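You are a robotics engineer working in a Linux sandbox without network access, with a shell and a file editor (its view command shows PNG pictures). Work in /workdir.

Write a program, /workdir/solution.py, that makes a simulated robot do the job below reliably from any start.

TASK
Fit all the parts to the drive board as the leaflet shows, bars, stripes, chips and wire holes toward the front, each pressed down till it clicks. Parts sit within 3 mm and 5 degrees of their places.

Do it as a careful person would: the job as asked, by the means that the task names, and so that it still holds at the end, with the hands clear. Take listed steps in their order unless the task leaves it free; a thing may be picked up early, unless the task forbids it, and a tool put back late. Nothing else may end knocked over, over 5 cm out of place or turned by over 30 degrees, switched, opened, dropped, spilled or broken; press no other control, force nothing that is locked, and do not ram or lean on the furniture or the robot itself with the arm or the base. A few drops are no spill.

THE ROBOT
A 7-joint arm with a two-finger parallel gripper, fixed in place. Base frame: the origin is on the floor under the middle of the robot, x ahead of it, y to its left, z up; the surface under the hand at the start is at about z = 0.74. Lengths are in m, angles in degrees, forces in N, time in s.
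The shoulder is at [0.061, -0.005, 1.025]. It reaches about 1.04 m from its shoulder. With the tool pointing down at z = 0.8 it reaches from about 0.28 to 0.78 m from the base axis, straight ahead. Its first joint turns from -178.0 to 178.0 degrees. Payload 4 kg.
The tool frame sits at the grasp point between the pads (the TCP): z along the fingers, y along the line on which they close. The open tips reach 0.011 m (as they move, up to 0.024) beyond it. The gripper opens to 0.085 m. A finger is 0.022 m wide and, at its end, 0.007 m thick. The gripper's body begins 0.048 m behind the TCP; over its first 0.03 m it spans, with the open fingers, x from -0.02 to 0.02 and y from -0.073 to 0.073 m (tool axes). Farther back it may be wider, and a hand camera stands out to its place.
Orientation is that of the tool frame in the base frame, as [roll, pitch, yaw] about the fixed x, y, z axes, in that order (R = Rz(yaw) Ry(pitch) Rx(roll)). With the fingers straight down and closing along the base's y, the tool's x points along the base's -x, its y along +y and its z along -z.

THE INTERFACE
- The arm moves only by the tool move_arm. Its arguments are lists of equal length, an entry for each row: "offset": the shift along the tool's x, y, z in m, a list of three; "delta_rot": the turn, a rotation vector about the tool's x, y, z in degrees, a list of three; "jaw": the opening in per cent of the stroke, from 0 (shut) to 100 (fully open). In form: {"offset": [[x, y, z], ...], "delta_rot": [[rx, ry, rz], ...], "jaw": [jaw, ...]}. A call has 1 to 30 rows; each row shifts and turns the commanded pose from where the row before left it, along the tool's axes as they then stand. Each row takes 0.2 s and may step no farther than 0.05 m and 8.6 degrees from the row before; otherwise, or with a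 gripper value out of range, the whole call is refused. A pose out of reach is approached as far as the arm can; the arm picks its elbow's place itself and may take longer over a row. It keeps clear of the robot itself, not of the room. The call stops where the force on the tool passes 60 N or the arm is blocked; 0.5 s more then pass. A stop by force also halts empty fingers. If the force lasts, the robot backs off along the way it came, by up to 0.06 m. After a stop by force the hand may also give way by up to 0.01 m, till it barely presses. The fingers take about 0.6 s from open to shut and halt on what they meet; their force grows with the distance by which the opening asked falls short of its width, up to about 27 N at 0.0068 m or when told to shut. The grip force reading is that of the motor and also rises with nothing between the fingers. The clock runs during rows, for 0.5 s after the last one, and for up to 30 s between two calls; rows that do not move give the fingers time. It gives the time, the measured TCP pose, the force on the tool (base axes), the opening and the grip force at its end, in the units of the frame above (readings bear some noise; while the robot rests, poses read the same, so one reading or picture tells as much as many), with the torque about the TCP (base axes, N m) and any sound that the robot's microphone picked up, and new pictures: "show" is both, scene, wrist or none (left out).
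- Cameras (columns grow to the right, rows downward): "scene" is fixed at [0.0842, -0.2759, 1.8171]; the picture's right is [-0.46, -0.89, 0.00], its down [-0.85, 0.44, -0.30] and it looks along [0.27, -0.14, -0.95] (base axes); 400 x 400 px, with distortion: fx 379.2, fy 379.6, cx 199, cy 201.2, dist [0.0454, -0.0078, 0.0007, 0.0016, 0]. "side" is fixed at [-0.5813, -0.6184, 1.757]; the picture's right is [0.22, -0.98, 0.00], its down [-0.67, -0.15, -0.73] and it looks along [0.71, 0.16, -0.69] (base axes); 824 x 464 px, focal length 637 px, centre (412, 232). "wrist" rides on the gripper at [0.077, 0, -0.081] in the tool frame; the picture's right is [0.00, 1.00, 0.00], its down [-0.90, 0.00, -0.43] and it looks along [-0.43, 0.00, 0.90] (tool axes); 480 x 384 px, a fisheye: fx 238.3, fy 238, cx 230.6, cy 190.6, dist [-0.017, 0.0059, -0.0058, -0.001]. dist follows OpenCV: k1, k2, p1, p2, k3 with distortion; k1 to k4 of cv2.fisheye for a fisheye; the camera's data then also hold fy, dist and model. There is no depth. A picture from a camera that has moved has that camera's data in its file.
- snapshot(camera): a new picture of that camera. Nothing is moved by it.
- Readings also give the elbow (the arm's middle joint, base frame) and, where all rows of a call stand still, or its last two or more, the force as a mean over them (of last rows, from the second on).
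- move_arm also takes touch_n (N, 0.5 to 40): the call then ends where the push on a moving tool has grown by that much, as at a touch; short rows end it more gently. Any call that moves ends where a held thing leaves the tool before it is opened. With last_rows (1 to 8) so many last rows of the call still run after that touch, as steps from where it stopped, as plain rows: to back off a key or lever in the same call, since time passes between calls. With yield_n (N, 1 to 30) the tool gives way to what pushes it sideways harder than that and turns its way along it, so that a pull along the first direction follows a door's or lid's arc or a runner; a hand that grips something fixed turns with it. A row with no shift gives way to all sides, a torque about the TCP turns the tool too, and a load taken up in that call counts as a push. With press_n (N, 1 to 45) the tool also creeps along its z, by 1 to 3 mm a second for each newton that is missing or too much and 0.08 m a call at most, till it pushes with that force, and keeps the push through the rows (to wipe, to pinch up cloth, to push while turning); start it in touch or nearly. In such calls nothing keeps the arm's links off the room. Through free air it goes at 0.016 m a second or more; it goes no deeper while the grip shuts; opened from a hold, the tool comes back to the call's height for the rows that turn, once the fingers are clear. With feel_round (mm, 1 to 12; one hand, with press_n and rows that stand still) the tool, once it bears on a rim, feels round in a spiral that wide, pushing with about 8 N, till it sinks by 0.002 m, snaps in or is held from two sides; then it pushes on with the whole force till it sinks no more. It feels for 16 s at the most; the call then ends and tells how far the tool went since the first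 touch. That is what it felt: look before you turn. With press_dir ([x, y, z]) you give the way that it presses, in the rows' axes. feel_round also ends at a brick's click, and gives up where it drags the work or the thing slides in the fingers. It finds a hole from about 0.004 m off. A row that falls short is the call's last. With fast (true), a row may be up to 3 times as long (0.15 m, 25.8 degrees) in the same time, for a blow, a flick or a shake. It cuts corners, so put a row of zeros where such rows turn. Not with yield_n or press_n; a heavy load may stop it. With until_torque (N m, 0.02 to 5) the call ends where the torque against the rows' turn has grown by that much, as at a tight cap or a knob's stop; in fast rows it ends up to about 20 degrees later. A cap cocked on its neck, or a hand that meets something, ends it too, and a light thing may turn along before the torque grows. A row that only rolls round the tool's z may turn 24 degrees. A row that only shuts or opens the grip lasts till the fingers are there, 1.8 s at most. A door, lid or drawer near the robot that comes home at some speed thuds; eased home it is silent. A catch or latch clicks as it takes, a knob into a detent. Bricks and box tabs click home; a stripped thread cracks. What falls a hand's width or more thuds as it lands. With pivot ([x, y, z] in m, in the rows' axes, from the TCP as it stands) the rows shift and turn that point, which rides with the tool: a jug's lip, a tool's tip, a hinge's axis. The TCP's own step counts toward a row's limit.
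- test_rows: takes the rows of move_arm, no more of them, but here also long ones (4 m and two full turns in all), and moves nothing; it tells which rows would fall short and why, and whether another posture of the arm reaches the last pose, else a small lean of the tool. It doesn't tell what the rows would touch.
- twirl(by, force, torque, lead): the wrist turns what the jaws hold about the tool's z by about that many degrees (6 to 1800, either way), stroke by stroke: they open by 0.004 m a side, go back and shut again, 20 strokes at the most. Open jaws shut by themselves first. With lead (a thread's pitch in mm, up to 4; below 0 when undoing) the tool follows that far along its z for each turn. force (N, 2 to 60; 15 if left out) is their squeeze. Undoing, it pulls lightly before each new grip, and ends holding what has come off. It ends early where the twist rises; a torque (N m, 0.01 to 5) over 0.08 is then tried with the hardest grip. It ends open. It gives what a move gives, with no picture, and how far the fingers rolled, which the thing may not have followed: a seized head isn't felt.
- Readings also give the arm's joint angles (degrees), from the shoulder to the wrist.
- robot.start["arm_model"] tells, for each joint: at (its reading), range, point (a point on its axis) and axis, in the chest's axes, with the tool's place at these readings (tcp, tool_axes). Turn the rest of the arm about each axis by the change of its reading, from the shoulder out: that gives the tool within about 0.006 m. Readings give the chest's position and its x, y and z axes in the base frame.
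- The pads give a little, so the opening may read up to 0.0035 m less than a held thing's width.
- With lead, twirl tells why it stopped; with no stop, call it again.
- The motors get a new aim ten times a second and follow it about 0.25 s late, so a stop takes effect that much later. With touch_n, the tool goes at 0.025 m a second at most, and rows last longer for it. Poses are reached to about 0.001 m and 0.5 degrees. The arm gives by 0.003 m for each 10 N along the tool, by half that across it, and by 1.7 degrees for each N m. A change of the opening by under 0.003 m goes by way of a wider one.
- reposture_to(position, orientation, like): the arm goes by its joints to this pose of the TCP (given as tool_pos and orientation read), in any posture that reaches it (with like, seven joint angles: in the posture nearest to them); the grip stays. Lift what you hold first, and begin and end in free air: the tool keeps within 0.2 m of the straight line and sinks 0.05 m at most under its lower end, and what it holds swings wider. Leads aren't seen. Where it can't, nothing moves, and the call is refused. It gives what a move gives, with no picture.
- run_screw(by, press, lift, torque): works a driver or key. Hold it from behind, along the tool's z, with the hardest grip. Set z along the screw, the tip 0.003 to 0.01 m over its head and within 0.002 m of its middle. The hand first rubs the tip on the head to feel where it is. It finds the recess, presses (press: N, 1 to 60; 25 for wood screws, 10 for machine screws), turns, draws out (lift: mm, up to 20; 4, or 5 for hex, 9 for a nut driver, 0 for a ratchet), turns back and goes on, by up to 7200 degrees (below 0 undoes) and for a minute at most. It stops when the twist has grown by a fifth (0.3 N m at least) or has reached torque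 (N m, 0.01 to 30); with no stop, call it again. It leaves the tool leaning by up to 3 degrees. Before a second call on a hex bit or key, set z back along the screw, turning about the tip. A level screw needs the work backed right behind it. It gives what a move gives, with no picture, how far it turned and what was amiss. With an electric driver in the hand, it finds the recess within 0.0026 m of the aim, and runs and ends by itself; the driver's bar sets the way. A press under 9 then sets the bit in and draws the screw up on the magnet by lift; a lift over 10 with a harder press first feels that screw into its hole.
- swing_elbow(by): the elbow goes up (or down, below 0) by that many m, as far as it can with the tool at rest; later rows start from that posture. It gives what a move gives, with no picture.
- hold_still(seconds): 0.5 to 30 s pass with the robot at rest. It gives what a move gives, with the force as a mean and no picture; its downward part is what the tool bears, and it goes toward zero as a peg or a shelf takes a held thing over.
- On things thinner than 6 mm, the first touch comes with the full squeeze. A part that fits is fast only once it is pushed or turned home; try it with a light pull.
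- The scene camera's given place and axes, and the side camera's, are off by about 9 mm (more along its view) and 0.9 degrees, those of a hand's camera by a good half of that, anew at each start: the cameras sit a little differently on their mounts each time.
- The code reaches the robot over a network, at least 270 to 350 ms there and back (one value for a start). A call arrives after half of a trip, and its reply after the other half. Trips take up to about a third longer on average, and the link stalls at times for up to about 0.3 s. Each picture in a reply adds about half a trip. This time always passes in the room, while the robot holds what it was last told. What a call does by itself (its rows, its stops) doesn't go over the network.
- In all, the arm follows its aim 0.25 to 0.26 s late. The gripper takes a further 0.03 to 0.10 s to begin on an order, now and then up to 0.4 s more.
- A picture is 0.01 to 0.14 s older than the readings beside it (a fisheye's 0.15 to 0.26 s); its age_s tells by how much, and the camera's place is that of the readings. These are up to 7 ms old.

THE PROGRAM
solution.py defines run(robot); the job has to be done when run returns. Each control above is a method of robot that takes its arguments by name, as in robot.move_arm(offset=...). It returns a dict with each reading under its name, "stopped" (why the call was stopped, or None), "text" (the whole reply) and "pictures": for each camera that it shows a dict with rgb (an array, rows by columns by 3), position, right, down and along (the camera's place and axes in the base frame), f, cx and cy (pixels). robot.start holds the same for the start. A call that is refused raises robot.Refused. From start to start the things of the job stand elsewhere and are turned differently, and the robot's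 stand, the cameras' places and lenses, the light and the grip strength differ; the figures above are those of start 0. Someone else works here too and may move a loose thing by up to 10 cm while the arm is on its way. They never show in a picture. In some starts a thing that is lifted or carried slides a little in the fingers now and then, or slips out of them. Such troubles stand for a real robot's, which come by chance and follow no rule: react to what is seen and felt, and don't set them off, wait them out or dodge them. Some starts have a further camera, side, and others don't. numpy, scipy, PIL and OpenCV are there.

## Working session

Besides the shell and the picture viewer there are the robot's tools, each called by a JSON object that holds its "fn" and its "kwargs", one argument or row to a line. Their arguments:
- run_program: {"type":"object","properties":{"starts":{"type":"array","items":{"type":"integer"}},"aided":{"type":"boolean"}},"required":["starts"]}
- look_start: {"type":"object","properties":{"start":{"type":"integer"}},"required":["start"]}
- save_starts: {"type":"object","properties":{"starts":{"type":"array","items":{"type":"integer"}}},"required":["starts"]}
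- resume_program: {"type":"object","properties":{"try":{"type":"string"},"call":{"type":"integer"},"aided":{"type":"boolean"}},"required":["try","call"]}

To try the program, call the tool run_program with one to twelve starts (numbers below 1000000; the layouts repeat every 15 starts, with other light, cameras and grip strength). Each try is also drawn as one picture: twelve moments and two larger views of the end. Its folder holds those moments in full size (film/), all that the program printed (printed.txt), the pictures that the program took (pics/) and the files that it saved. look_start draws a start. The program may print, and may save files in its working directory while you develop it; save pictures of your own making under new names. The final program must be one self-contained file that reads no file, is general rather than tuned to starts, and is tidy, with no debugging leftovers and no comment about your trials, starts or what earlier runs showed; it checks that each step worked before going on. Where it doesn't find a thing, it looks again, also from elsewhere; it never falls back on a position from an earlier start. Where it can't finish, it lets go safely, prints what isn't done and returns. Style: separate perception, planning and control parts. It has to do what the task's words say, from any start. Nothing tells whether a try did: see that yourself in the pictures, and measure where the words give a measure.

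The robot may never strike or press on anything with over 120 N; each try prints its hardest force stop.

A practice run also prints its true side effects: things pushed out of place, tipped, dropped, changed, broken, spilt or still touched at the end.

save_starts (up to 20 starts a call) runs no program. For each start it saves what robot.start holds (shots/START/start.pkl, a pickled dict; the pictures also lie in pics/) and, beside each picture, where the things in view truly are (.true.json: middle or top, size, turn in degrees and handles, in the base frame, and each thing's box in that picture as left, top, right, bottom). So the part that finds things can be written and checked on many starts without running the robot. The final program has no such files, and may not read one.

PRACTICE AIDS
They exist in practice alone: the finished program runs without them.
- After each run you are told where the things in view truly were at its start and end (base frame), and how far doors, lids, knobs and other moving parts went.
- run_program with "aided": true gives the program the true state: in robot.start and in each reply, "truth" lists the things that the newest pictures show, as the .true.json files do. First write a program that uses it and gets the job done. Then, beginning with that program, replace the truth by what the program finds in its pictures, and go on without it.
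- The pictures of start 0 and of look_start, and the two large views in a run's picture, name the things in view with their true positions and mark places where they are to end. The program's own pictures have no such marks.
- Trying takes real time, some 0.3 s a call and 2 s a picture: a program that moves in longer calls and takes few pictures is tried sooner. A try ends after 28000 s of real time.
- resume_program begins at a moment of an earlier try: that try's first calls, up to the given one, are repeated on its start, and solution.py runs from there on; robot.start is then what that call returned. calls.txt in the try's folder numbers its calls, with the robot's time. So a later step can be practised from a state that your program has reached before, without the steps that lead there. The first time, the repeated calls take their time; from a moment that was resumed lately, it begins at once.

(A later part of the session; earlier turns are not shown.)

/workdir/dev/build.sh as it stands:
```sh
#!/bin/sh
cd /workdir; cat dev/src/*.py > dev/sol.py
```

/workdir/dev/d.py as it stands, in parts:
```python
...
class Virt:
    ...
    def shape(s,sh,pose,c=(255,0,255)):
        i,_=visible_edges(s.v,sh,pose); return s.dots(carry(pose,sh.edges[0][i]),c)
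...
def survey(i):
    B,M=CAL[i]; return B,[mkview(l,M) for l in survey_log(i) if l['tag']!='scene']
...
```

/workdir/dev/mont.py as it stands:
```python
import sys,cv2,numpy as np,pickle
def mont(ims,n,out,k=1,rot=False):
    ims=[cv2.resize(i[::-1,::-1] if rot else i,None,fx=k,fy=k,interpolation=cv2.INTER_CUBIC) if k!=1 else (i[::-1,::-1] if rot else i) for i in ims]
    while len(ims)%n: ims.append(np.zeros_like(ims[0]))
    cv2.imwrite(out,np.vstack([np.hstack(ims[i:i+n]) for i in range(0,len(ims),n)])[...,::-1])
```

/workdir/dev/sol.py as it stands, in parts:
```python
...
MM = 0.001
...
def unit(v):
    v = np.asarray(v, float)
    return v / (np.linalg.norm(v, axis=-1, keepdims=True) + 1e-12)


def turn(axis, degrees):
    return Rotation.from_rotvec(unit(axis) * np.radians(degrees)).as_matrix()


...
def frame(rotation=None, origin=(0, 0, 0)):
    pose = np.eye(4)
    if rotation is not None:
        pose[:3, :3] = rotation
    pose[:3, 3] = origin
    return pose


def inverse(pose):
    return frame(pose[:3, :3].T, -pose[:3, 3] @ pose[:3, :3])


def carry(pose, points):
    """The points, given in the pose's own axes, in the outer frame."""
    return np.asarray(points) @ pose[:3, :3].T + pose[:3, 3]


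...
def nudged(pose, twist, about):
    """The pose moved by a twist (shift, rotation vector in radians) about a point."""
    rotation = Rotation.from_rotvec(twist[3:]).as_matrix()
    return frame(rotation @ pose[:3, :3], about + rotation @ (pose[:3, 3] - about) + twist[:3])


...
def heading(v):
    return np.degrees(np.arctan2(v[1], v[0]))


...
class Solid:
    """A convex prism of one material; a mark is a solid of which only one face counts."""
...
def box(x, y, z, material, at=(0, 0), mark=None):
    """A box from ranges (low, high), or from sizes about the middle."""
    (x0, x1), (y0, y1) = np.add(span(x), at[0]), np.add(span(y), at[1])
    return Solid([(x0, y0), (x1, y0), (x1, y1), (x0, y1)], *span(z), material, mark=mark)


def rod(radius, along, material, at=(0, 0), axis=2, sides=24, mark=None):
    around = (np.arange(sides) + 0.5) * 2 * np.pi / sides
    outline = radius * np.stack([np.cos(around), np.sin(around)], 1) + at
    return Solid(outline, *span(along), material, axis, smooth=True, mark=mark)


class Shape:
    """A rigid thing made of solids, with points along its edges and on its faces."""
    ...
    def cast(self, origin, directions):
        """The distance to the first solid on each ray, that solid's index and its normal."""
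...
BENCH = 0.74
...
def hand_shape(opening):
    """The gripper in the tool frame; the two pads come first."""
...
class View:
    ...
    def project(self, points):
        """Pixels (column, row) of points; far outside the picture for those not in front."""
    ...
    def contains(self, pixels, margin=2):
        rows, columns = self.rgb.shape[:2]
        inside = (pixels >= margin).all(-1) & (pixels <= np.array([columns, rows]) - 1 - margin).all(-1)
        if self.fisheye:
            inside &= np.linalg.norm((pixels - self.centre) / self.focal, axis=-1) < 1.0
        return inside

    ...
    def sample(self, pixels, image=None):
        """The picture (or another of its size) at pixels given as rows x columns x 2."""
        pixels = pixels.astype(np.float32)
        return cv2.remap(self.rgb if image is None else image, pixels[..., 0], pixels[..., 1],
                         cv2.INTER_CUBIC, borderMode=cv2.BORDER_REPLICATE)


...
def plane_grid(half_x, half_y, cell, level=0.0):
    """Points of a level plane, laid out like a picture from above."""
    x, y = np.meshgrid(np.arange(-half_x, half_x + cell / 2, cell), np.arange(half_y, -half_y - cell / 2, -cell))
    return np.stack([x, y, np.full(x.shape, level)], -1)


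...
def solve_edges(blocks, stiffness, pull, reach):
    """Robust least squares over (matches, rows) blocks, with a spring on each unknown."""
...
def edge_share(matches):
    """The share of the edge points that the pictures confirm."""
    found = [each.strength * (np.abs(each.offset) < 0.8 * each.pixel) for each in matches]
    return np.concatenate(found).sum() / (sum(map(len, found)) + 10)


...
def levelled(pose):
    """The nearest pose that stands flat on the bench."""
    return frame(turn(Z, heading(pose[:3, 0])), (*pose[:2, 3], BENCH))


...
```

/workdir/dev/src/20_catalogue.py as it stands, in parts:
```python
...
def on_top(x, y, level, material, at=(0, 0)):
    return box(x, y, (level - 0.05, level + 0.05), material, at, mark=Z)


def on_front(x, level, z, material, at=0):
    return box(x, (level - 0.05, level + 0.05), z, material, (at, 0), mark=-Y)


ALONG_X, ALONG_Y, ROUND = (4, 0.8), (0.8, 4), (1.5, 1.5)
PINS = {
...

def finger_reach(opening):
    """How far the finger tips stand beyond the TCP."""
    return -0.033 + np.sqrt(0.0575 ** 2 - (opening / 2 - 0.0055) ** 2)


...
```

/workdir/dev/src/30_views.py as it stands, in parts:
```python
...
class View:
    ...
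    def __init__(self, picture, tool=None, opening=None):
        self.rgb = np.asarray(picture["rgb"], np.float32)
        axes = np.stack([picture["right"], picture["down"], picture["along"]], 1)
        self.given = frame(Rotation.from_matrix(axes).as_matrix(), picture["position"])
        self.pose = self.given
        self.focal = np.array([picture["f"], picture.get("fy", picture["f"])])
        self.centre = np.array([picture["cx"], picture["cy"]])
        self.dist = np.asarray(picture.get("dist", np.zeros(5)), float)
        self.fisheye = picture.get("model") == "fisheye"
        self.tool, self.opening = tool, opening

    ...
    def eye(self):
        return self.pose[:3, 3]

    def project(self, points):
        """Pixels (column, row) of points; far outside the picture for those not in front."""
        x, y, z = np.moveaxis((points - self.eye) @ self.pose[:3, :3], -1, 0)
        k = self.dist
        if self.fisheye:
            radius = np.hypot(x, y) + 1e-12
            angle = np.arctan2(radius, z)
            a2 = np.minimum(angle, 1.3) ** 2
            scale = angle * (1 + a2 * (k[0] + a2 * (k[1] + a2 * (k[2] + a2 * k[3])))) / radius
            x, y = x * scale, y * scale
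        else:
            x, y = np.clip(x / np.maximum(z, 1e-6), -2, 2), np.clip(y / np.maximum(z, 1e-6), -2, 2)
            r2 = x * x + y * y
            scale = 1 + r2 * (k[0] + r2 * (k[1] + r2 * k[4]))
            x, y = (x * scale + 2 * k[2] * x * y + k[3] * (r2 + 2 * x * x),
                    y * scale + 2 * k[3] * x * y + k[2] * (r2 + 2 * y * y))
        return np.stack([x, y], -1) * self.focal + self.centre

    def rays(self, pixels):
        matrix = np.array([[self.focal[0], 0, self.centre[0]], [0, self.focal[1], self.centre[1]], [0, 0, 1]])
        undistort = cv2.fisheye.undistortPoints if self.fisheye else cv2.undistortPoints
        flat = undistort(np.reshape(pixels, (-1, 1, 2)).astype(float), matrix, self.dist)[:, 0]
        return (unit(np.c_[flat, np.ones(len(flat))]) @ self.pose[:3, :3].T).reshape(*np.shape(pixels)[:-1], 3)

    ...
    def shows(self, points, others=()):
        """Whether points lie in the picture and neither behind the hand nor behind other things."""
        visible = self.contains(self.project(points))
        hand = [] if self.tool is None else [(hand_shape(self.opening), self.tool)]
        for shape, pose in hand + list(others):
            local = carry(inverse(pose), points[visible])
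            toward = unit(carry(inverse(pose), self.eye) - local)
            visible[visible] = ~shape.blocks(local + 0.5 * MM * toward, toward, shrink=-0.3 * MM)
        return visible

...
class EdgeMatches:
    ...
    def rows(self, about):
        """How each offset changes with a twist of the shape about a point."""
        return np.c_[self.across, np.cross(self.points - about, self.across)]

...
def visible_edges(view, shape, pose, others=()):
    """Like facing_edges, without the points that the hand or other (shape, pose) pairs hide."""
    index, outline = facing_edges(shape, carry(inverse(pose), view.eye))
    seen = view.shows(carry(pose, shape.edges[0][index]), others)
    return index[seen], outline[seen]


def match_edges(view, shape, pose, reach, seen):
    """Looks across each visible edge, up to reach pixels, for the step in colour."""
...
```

View /workdir/v/t.png

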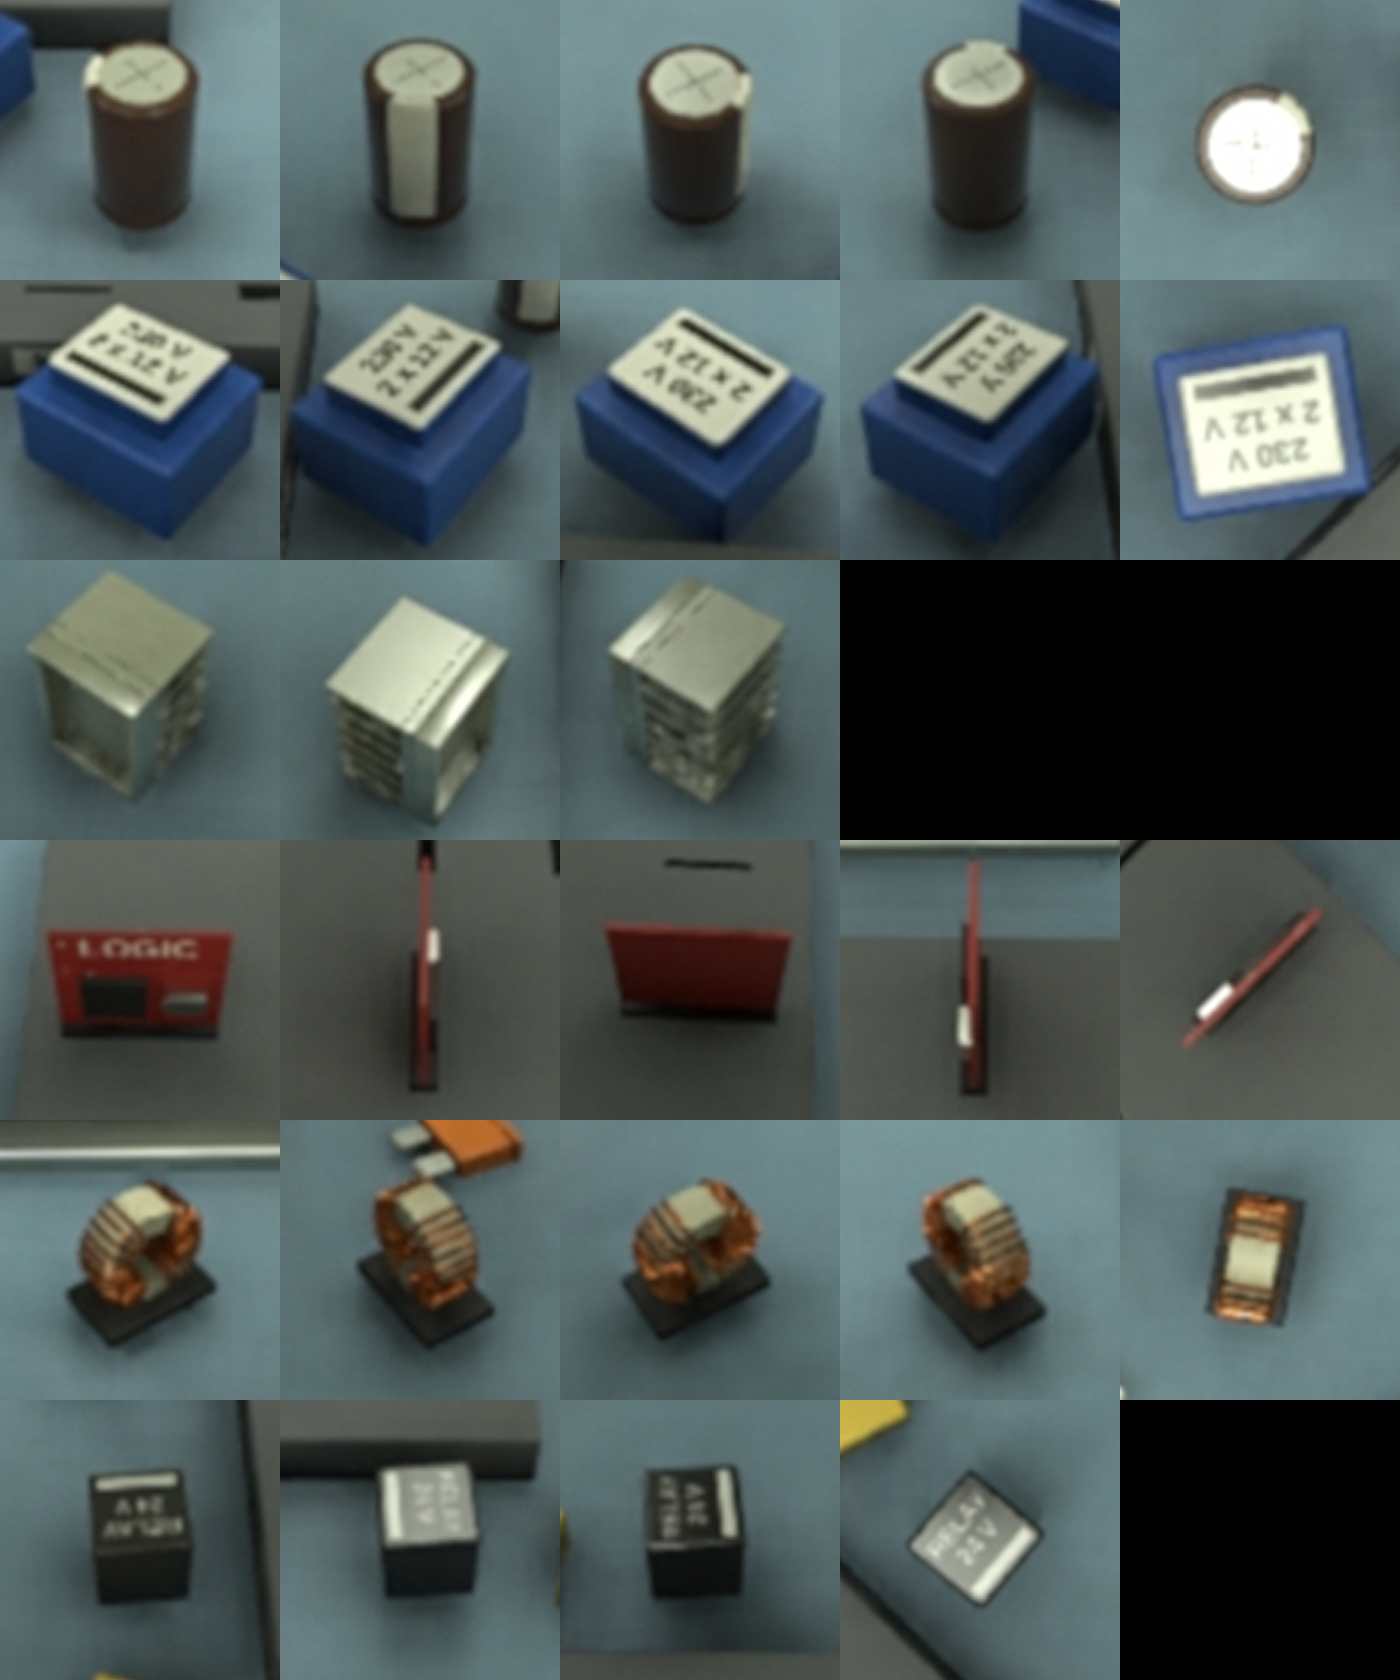

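```bash
cd /workdir/dev && python - <<'E'
s=open('src/20_catalogue.py').read()
i=s.index('ALONG_X, ALONG_Y'); j=s.index('def finger_reach')
new='''@dataclass(eq=False)
class Kind:
    """A kind of part. Its first solid is the body that the fingers may hold."""
    name: str
    solids: list
    symmetric: bool = False
    stands: bool = True

    def __post_init__(self):
        self.shape = Shape(self.solids)
        self.pin_length, self.height = -self.shape.low[2], self.shape.high[2]


ALONG_X, ALONG_Y, ROUND = (4, 0.8), (0.8, 4), (1.6, 1.6)
FILM_PINS = [((x, 0), ROUND) for x in (-12, 12)]
FUSE_PINS = [((x, 0), (8, 1)) for x in (-8, 8)]
RELAY_PINS = [((-6, -5.5), ALONG_X), ((6, -5.5), ALONG_X), ((-6, 5.5), ALONG_X), ((6, 5.5), ALONG_Y)]
INDUCTOR_PINS = [((x, y), ROUND) for x in (-11, 11) for y in (-6, 6)]
MODULE_PINS = [((x, y), ALONG_X if y < 0 else ALONG_Y) for x in (-12, 12) for y in (-6, 6)]
CAN_PINS = [((-5, 0), ALONG_Y), ((5, 0), ALONG_X)]
TRANSFORMER_PINS = [(at, ROUND) for at in ((-15, -12), (15, -12), (-9, 12), (9, 12))]


def pins(layout, length=7):
    return [box(*size, (-length, 0), "metal", at) for at, size in layout]


def fuse(colour):
    solids = [box(28, 8, (0, 19.5), colour), box(29, 9, (19.5, 22), colour), *pins(FUSE_PINS, 11)]
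    return Kind(f"{colour} fuse", solids, symmetric=True, stands=False)


def connector(ways):
    solids = [box(7.62 * ways + 1.8, 15, (0, 16.3), "green"), box(7.62 * ways - 3, 6.8, (-8, 0), "green")]
    for x in 7.62 * (np.arange(ways) - (ways - 1) / 2):
        solids.append(on_front(4.5, -7.5, (4, 9.8), "black", x))
    return Kind(f"{ways}-way connector", solids)


def card(colour, material):
    solids = [box(40, 1.6, (0, 40), material), box(36, 1.6, (-7, 0), material),
              box((-14, 2), (-3.3, -0.8), (6, 21), "black"), box((6, 16), (-4.3, -0.8), (8, 12), "metal")]
    return Kind(f"{colour} card", solids, stands=False)


def heat_sink():
    solids = [box(40, 28, (0, 4), "metal")]
    solids += [box(1.6, 28, (4, 23), "metal", (x, 0)) for x in np.linspace(-19.2, 19.2, 7)]
    solids += [box(1.6, 28, (-5, 0), "metal", (x, 0)) for x in (-19.2, 19.2)]
    solids += [box(36.8, 1.6, (-5, 0), "metal", (0, y)) for y in (-13.2, 13.2)]
    return Kind("heat sink", solids, symmetric=True)


FILM = Kind("film capacitor", [box(32, 15, (0, 24), "yellow"), *pins(FILM_PINS)], symmetric=True, stands=False)
RELAY = Kind("relay", [box(22, 22, (0, 24), "black"), on_top(19, 3, 24, "white", (0, -7.7)),
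                       on_top(18, 11, 24, "print", (0, 2.5)), *pins(RELAY_PINS)])
INDUCTOR = Kind("ring inductor", [rod(14, 12, "copper", (17.8, 0), axis=1), box(32, 20, (0, 3), "black"),
                                  *pins(INDUCTOR_PINS)], symmetric=True)
MODULE = Kind("power module", [box(36, 24, (0, 18), "beige"), on_top(30, 3, 18, "black", (0, -9)),
                               *pins(MODULE_PINS)])
CAN = Kind("round capacitor", [rod(12.5, (0, 40), "brown"), rod(9.7, (39.95, 40.05), "metal", mark=Z),
                               box(10, (-12.7, -10), (1, 40.2), "white"), *pins(CAN_PINS)], stands=False)
TRANSFORMER = Kind("transformer", [box(42.4, 36.6, (0, 23), "navy"), box(31, 25, (23, 31.2), "navy"),
                                   on_top(31, 25, 31.2, "white"), on_top(26, 3, 31.25, "black", (0, -8.6)),
                                   *pins(TRANSFORMER_PINS)])


@dataclass(eq=False)
class Seat:
    """Where the leaflet puts a part, with the size and colour of the socket under it."""
    kind: Kind
    at: tuple
    socket: tuple = None
    material: str = "white"
    holes: list = ()

    @property
    def pose(self):
        return frame(None, np.multiply(self.at, MM))

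    def solids(self):
        if self.socket is None:
            return []
        place, top = self.at[:2], self.at[2]
        holes = [on_top(*np.add(size, 1), top, "black", np.add(place, at)) for at, size in self.holes]
        return [box(*self.socket, (26.4, top), self.material, place), *holes]


LEAFLET_ORDER = [
    *[Seat(FILM, (x, 0, 33.8), (34.4, 17.4), "white", FILM_PINS) for x in (18, 62)],
    *[Seat(fuse(colour), (x, -54, 37.7), (33, 12.8), "black", FUSE_PINS)
      for colour, x in (("red", 18), ("blue", 60), ("orange", 102))],
    *[Seat(connector(ways), (x, -54, 34.7), (7.62 * ways + 3.4, 14.9), "green", [((0, 0), (7.62 * ways - 4.5, 6.6))])
      for ways, x in ((3, -110), (2, -72), (4, -30))],
    *[Seat(RELAY, (x, -4, 33.8), (24.4, 24.4), "white", RELAY_PINS) for x in (-108, -68, -28)],
    Seat(card("red", "maroon"), (108, 12, 33.8), (41.6, 8.9), "black"),
    Seat(card("purple", "purple"), (108, -19, 33.8), (41.6, 8.9), "black"),
    Seat(INDUCTOR, (-44, 52, 33.8), (34.4, 22.4), "white", INDUCTOR_PINS),
    Seat(MODULE, (102, 55, 33.8), (36.4, 24.4), "white", MODULE_PINS),
    Seat(heat_sink(), (102, 55, 51.8)),
    *[Seat(CAN, (x, 52, 33.8), (26.4, 26.4), "white", CAN_PINS) for x in (5, 48)],
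    Seat(TRANSFORMER, (-102, 50, 33.8), (44.4, 38.4), "white", TRANSFORMER_PINS),
]

BOARD = Shape([box(304, 188, (0, 8.2), "metal"), box(267, 160, (8.2, 26.4), "laminate"),
               box((133.4, 150), 161, (8.2, 27), "metal"), box((-150, -133.4), 161, (8.2, 27), "metal"),
               *[solid for seat in LEAFLET_ORDER for solid in seat.solids()]], spacing=2.5)

TRAY_TOP = 18
TRAY_POCKETS = {
    "left": [(-60, 62.3, 15.6, 5.4), (0, 62.3, 29.4, 17.4), (60, 62.3, 25.1, 15.1), (-60, 0, 27.4, 3.4),
             (0, 0, 39, 3.4), (60, 0, 17.4, 16.4), (-60, -62.1, 17.4, 16.4), (0, -62.1, 25.6, 3.2),
             (60, -62.1, 28.9, 8.4)],
    "right": [(50.2, 58.5, 33.4, 27.4), (-60, 18.3, 39, 3.4), (0, 18.3, 15.6, 5.4), (-60, -27.8, 25.6, 3.2),
              (0, -27.8, 17.4, 16.4), (60, -27.8, 27.4, 3.4), (-60, -74, 13.7, 8.4), (0, -74, 25.6, 3.2),
              (60, -74, 21.4, 8.4)],
}
TRAYS = {side: Shape([box(179.6, 195.6, (0, TRAY_TOP), "foam"),
                      *[on_top(x, y, TRAY_TOP, "black", at) for *at, x, y in pockets]], spacing=3)
         for side, pockets in TRAY_POCKETS.items()}

LEAFLET = Shape([Solid([(0, 0), (200, 0), (146, 262)], -212, 212, "paper", axis=0)], spacing=6)


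'''
s=s[:i]+new+s[j:]
open('src/20_catalogue.py','w').write(s)
E
cat > t3.py <<'E'
from d import *
ims=[]
for i in (0,4,11,8):
  B,V=survey(i)
  for k in (0,2,7,10):
    v=V[k]; im=v.rgb; l=np.log(im+8); 
    f=np.stack([l.mean(-1),l[...,0]-l[...,1],l[...,2]-l[...,1]],-1)
    uv=v.project(carry(B,plane_grid(.5,.3,.01).reshape(-1,3)+(0,-.0,0))); uv=uv[v.contains(uv)]
    m=np.median(v.sample(uv[None],f)[0],0)
    ims.append(np.uint8(np.clip(128+(f-m)*(200,600,600),0,255)))
    print(i,k,m,np.median(v.sample(uv[None])[0],0))
mont(ims,4,'../v/t.png',0.8)
E
python t3.py
```

```text
0 0 [ 4.878 -0.182 -0.03 ] [106.905 133.557 131.208]
0 2 [ 4.776 -0.175 -0.048] [ 99.953 118.352 112.071]
0 7 [ 5.097 -0.207  0.052] [131.895 164.613 173.712]
0 10 [ 4.717 -0.109 -0.032] [ 94.698 109.028 106.464]
4 0 [ 4.946 -0.14  -0.09 ] [120.424 142.643 133.972]
4 2 [ 4.773 -0.104 -0.113] [109.054 118.622 103.118]
4 7 [ 4.986 -0.161 -0.015] [123.923 147.66  143.952]
4 10 [ 4.646 -0.096 -0.099] [ 92.233 106.323  95.331]
11 0 [ 4.636 -0.016 -0.157] [ 97.064 101.441  88.016]
11 2 [ 4.641  0.002 -0.178] [101.556 101.     83.646]
11 7 [ 4.717 -0.05  -0.073] [102.202 109.202 100.354]
11 10 [ 4.574  0.06  -0.156] [95.005 92.366 78.657]
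8 0 [ 4.803 -0.125 -0.092] [104.797 122.034 113.94 ]
8 2 [ 4.734 -0.104 -0.118] [103.953 115.743 101.9  ]
8 7 [ 4.898 -0.141 -0.021] [114.857 133.342 129.875]
8 10 [ 4.674 -0.082 -0.098] [ 96.029 105.619  96.01 ]
```

View /workdir/v/t.png

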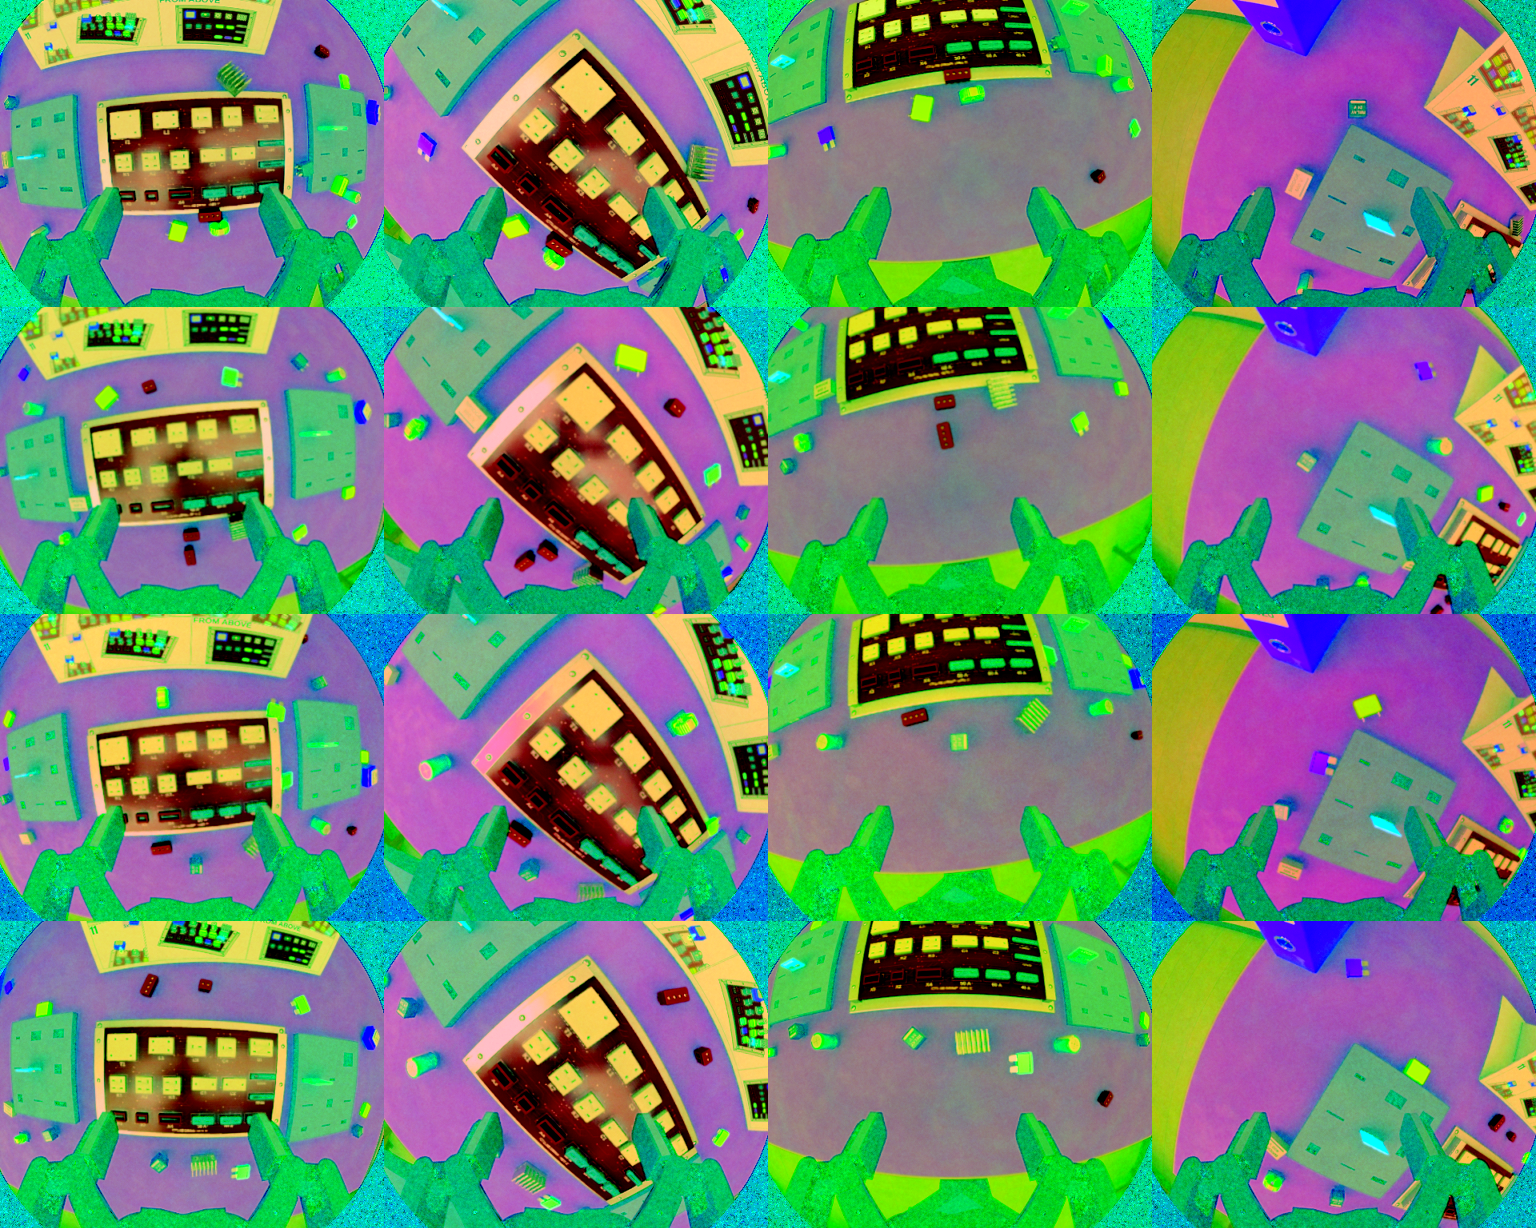

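```bash
cd /workdir/dev && cat > src/40_colour.py <<'E'


# =============================================================================
# Perception: colours
# =============================================================================
# Pictures are balanced so that the bench has its listed colour. A paint is a
# colour in full light, the deepest usual shade, the share of glare and the
# tolerance of its hue.

PAINTS = {
    "bench": ((100, 125, 135), 0.55, 0.05, 0.04),
    "foam": ((95, 97, 92), 0.45, 0.05, 0.04),
    "laminate": ((40, 100, 55), 0.6, 0.4, 0.08),
    "paper": ((225, 222, 205), 0.6, 0.1, 0.08),
    "metal": ((220, 220, 205), 0.3, 0.3, 0.06),
    "white": ((220, 218, 200), 0.55, 0.1, 0.05),
    "beige": ((195, 192, 175), 0.5, 0.1, 0.05),
    "black": ((48, 50, 48), 0.5, 0.2, 0.07),
    "yellow": ((225, 195, 65), 0.55, 0.15, 0.08),
    "red": ((190, 45, 42), 0.55, 0.25, 0.1),
    "orange": ((220, 115, 40), 0.55, 0.25, 0.08),
    "blue": ((45, 90, 180), 0.55, 0.25, 0.08),
    "green": ((65, 145, 78), 0.5, 0.15, 0.08),
    "navy": ((35, 66, 135), 0.55, 0.15, 0.08),
    "brown": ((75, 46, 38), 0.55, 0.2, 0.08),
    "maroon": ((135, 30, 30), 0.55, 0.15, 0.1),
    "purple": ((75, 40, 110), 0.55, 0.15, 0.1),
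    "wire": ((180, 95, 45), 0.35, 0.15, 0.1),
}
BLENDS = {"copper": {"wire": 0.7, "beige": 0.2, "black": 0.1}, "print": {"black": 0.6, "metal": 0.4},
          "anything": {}}
MATERIALS = [*PAINTS, *BLENDS]
TONE_LOW, TONE_STEP, TONE_BINS = np.array([2.0, -1.6, -1.6]), np.array([0.08, 0.04, 0.04]), (52, 88, 80)


def tone(rgb):
    """Brightness and two hue axes, all logarithmic."""
    level = np.log(np.maximum(rgb, 0) + 10)
    return np.stack([level.mean(-1), level[..., 0] - level[..., 1], level[..., 2] - level[..., 1]], -1)


def tone_bin(rgb):
    index = np.int32((tone(rgb) - TONE_LOW) / TONE_STEP)
    return np.ravel_multi_index(tuple(np.moveaxis(index, -1, 0)), TONE_BINS, mode="clip")


def paint_density(colour, shade, glare, tolerance):
    light, shine = np.meshgrid(np.geomspace(shade, 1.1, 24), np.r_[0, np.geomspace(25, 200, 40)])
    weights = np.where(shine > 0, glare / 40, 1 - glare) * light / light[0].sum()
    rgb = np.minimum((np.multiply.outer(light, colour) ** 2.2 + shine[..., None] ** 2.2) ** (1 / 2.2), 270)
    counts = np.bincount(tone_bin(rgb).ravel(), weights.ravel(), np.prod(TONE_BINS)).reshape(TONE_BINS)
    spread = np.array([0.1, tolerance, tolerance]) / TONE_STEP
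    return (0.9 * ndimage.gaussian_filter(counts, spread) + 0.1 * ndimage.gaussian_filter(counts, 2.5 * spread)).ravel()


@functools.lru_cache
def densities():
    """For each tone and material, how much likelier the tone is than on an unknown thing."""
    table = {name: paint_density(*paint) * 20000 for name, paint in PAINTS.items()}
    for name, shares in BLENDS.items():
        table[name] = sum(share * table[paint] for paint, share in shares.items())
    table["anything"] = np.mean([table[name] for name in PAINTS], 0) + 1
    return np.stack([table[name] for name in MATERIALS], 1).astype(np.float32)


def trace(eye, rays, things):
    """For each ray, the distance to the bench or the nearest (shape, pose) and the material there."""
    depth = (BENCH - eye[2]) / np.minimum(rays[:, 2], -1e-3)
    material = np.full(len(rays), MATERIALS.index("bench"))
    for shape, pose in things:
        centre = carry(pose, shape.middle) - eye
        near = np.flatnonzero(centre @ centre - np.maximum(rays @ centre, 0) ** 2 < shape.radius ** 2)
        if len(near):
            distance, solid, _ = shape.cast(carry(inverse(pose), eye), rays[near] @ pose[:3, :3])
            first = distance < depth[near]
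            depth[near[first]] = distance[first]
            material[near[first]] = np.array([MATERIALS.index(each.material) for each in shape.solids])[solid[first]]
    return depth, material


def balance(view, board, things):
    """Scales the picture's colours so that the bare bench gets its listed colour."""
    points = carry(board, plane_grid(0.52, 0.3, 0.008).reshape(-1, 3))
    points = points[view.shows(points)]
    points = points[trace(view.eye, unit(points - view.eye), things)[1] == MATERIALS.index("bench")]
    if len(points) > 30:
        colours = view.sample(view.project(points)[None])[0]
        grey = colours.sum(1)
        usual = colours[(grey >= np.percentile(grey, 40)) & (grey <= np.percentile(grey, 80))]
        view.gain = PAINTS["bench"][0] / np.median(usual, 0)
E
sed -i 's/        self.tool, self.opening = tool, opening/        self.tool, self.opening = tool, opening\n        self.gain = np.ones(3)/' src/30_views.py
python - <<'E'
s=open('src/30_views.py').read()
s=s.replace('''    def project(self, points):''','''    @property
    def hand(self):
        return [] if self.tool is None else [(hand_shape(round(self.opening, 3)), self.tool)]

    def project(self, points):''')
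s=s.replace('''        hand = [] if self.tool is None else [(hand_shape(self.opening), self.tool)]
        for shape, pose in hand + list(others):''','''        for shape, pose in [*self.hand, *others]:''')
open('src/30_views.py','w').write(s)
E
cat > src/45_furniture.py <<'E'


# =============================================================================
# Perception: the trays, the leaflet and other things on the bench
# =============================================================================

MAP_HALF, MAP_CELL = (0.66, 0.42), 4 * MM


def material_map(views, board, material, level):
    """A map round the board: each view's chance that a level plane shows the material (NaN: not seen)."""
    grid = carry(board, plane_grid(*MAP_HALF, MAP_CELL, level))
    maps = []
    for view in views:
        density = densities()[tone_bin(view.sample(view.project(grid)) * view.gain)]
        own = density[..., MATERIALS.index(material)]
        seen = view.shows(grid.reshape(-1, 3)).reshape(own.shape) & (np.linalg.norm(grid - view.eye, axis=-1) < 0.55)
        maps.append(np.ma.array(own / (own + density[..., MATERIALS.index("anything")]), mask=~seen))
    return np.ma.stack(maps)


def match_rectangle(image, size, allowed, yaws):
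    """The pose in the board's frame of the rectangle that is highest inside and lowest round it."""
    grid = plane_grid(*MAP_HALF, MAP_CELL)
    reach = MAP_CELL * round((np.hypot(*size) / 2 + 0.02) / MAP_CELL)
    best = (-np.inf, None)
    for yaw in yaws:
        beyond = (np.abs(plane_grid(reach, reach, MAP_CELL) @ turn(Z, yaw))[..., :2] - np.divide(size, 2)).max(-1)
        kernel = np.clip(-beyond / MAP_CELL, -1, 1) * (np.abs(beyond) < 0.02)
        response = cv2.filter2D(np.float32(image), -1, np.float32(kernel / np.abs(kernel).sum()))
        at = np.unravel_index(np.argmax(np.where(allowed(grid[..., 0], grid[..., 1]), response, -np.inf)), image.shape)
        if response[at] > best[0]:
            best = (response[at], frame(turn(Z, yaw), grid[at]))
    return best[1]


def fit_edges(views, shape, pose, spread, reaches, others=()):
    """Fits a pose to the shape's edges; spread is how far each of its six freedoms may give."""
    moved = np.zeros(6)
    for reach in reaches:
        about = carry(pose, shape.middle)
        found = [match_edges(view, shape, pose, reach, visible_edges(view, shape, pose, others)) for view in views]
        change = solve_edges([(each, each.rows(about)) for each in found], np.power(spread, -2.0), -moved, reach)
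        moved += change
        pose = nudged(pose, change, about)
    return pose, edge_share(found)


ON_BENCH = (0.01, 0.01, 1e-5, 1e-5, 1e-5, 0.1)


def locate_trays(views, board):
    """The poses of the trays on the two sides of the board."""
    foam = material_map(views, board, "foam", TRAY_TOP * MM).mean(0).filled(0)
    poses = {}
    for side, sign in (("left", -1), ("right", 1)):
        size = (TRAYS[side].high - TRAYS[side].low)[:2]
        pose = board @ match_rectangle(foam, size, lambda x, y: (sign * x > 0.2) & (np.abs(y) < 0.2), range(-30, 31, 2))
        near = [view for view in views if np.linalg.norm(view.eye - pose[:3, 3]) < 0.45]
        poses[side] = levelled(fit_edges(near, TRAYS[side], pose, ON_BENCH, (4, 3, 2, 1.5))[0])
    return poses


def locate_leaflet(views, board):
    """The leaflet's pose, from the stretch behind the board where no view shows the bench."""
    covered = 1 - material_map(views, board, "bench", 0).max(0).filled(0)
    size = (LEAFLET.high - LEAFLET.low)[:2]
    pose = board @ match_rectangle(covered, size, lambda x, y: (y > 0.2) & (np.abs(x) < 0.25), range(-20, 21))
    pose = pose @ frame(None, -LEAFLET.middle * (1, 1, 0))
    return levelled(fit_edges(views, LEAFLET, pose, ON_BENCH, (6, 4, 3, 2))[0])
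E
cat > t4.py <<'E'
from d import *
ims=[];F={}
for i in range(15):
    t=time.time()
    B,V=survey(i)
    for v in V: balance(v,B,[(BOARD,B)])
    T=locate_trays(V,B); Lf=locate_leaflet(V,B)
    print(i,*['(%.1f %.1f %.1f)'%(*(inverse(B)@p)[:2,3]*1000,heading((inverse(B)@p)[:3,0])) for p in (*T.values(),Lf)],'%.1f'%(time.time()-t))
    F[i]=T,Lf
    if i in(1,4,6,12):
        ims+=[Virt(V[k],carry(Lf,(x,0.03,0.05)),0.15,400).shape(LEAFLET,Lf).im for k,x in((0,0),(11,-.2),(13,.2))]
mont(ims,6,'../v/t.png',0.65)
pickle.dump(F,open('../v/furn.pkl','wb'))
E
python t4.py
```

```text
0 (-290.4 14.9 0.0) (290.6 15.5 0.1) (-86.6 176.1 -3.3) 3.1
1 (-291.1 15.2 -0.0) (299.6 21.8 0.9) (24.8 198.1 7.6) 2.6
2 (-283.7 31.9 2.0) (290.2 14.6 -0.0) (-27.4 200.3 -12.2) 2.7
3 (-288.0 26.2 -2.9) (303.5 32.8 -2.7) (6.4 171.6 0.9) 2.8
4 (-290.2 15.3 -0.1) (290.7 15.2 -0.0) (-32.5 194.2 -2.3) 2.7
5 (-290.3 14.7 0.1) (290.4 15.4 0.1) (7.7 185.4 -7.9) 2.5
6 (-292.4 5.3 -0.2) (304.4 14.1 -0.0) (-43.2 187.9 -10.0) 2.4
7 (-290.7 15.1 0.0) (285.9 25.9 2.1) (2.0 187.9 -3.9) 2.5
8 (-290.7 15.1 -0.0) (271.6 -10.3 1.3) (47.5 202.5 4.7) 2.5
9 (-290.3 15.2 -0.0) (291.4 23.7 1.3) (-40.8 174.9 -7.9) 2.6
10 (-270.3 7.0 -3.4) (290.1 14.8 -0.1) (-59.9 189.7 -5.8) 2.6
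11 (-295.1 31.9 2.1) (290.2 14.8 -0.1) (-15.0 180.4 -5.8) 2.7
12 (-290.5 15.3 -0.0) (294.0 28.5 -0.4) (-17.2 198.4 -6.5) 2.6
13 (-290.6 15.1 -0.0) (290.5 15.1 -0.0) (28.7 192.1 -0.8) 2.5
14 (-290.8 15.3 -0.1) (267.8 20.4 0.5) (-61.3 178.8 0.5) 2.7
```

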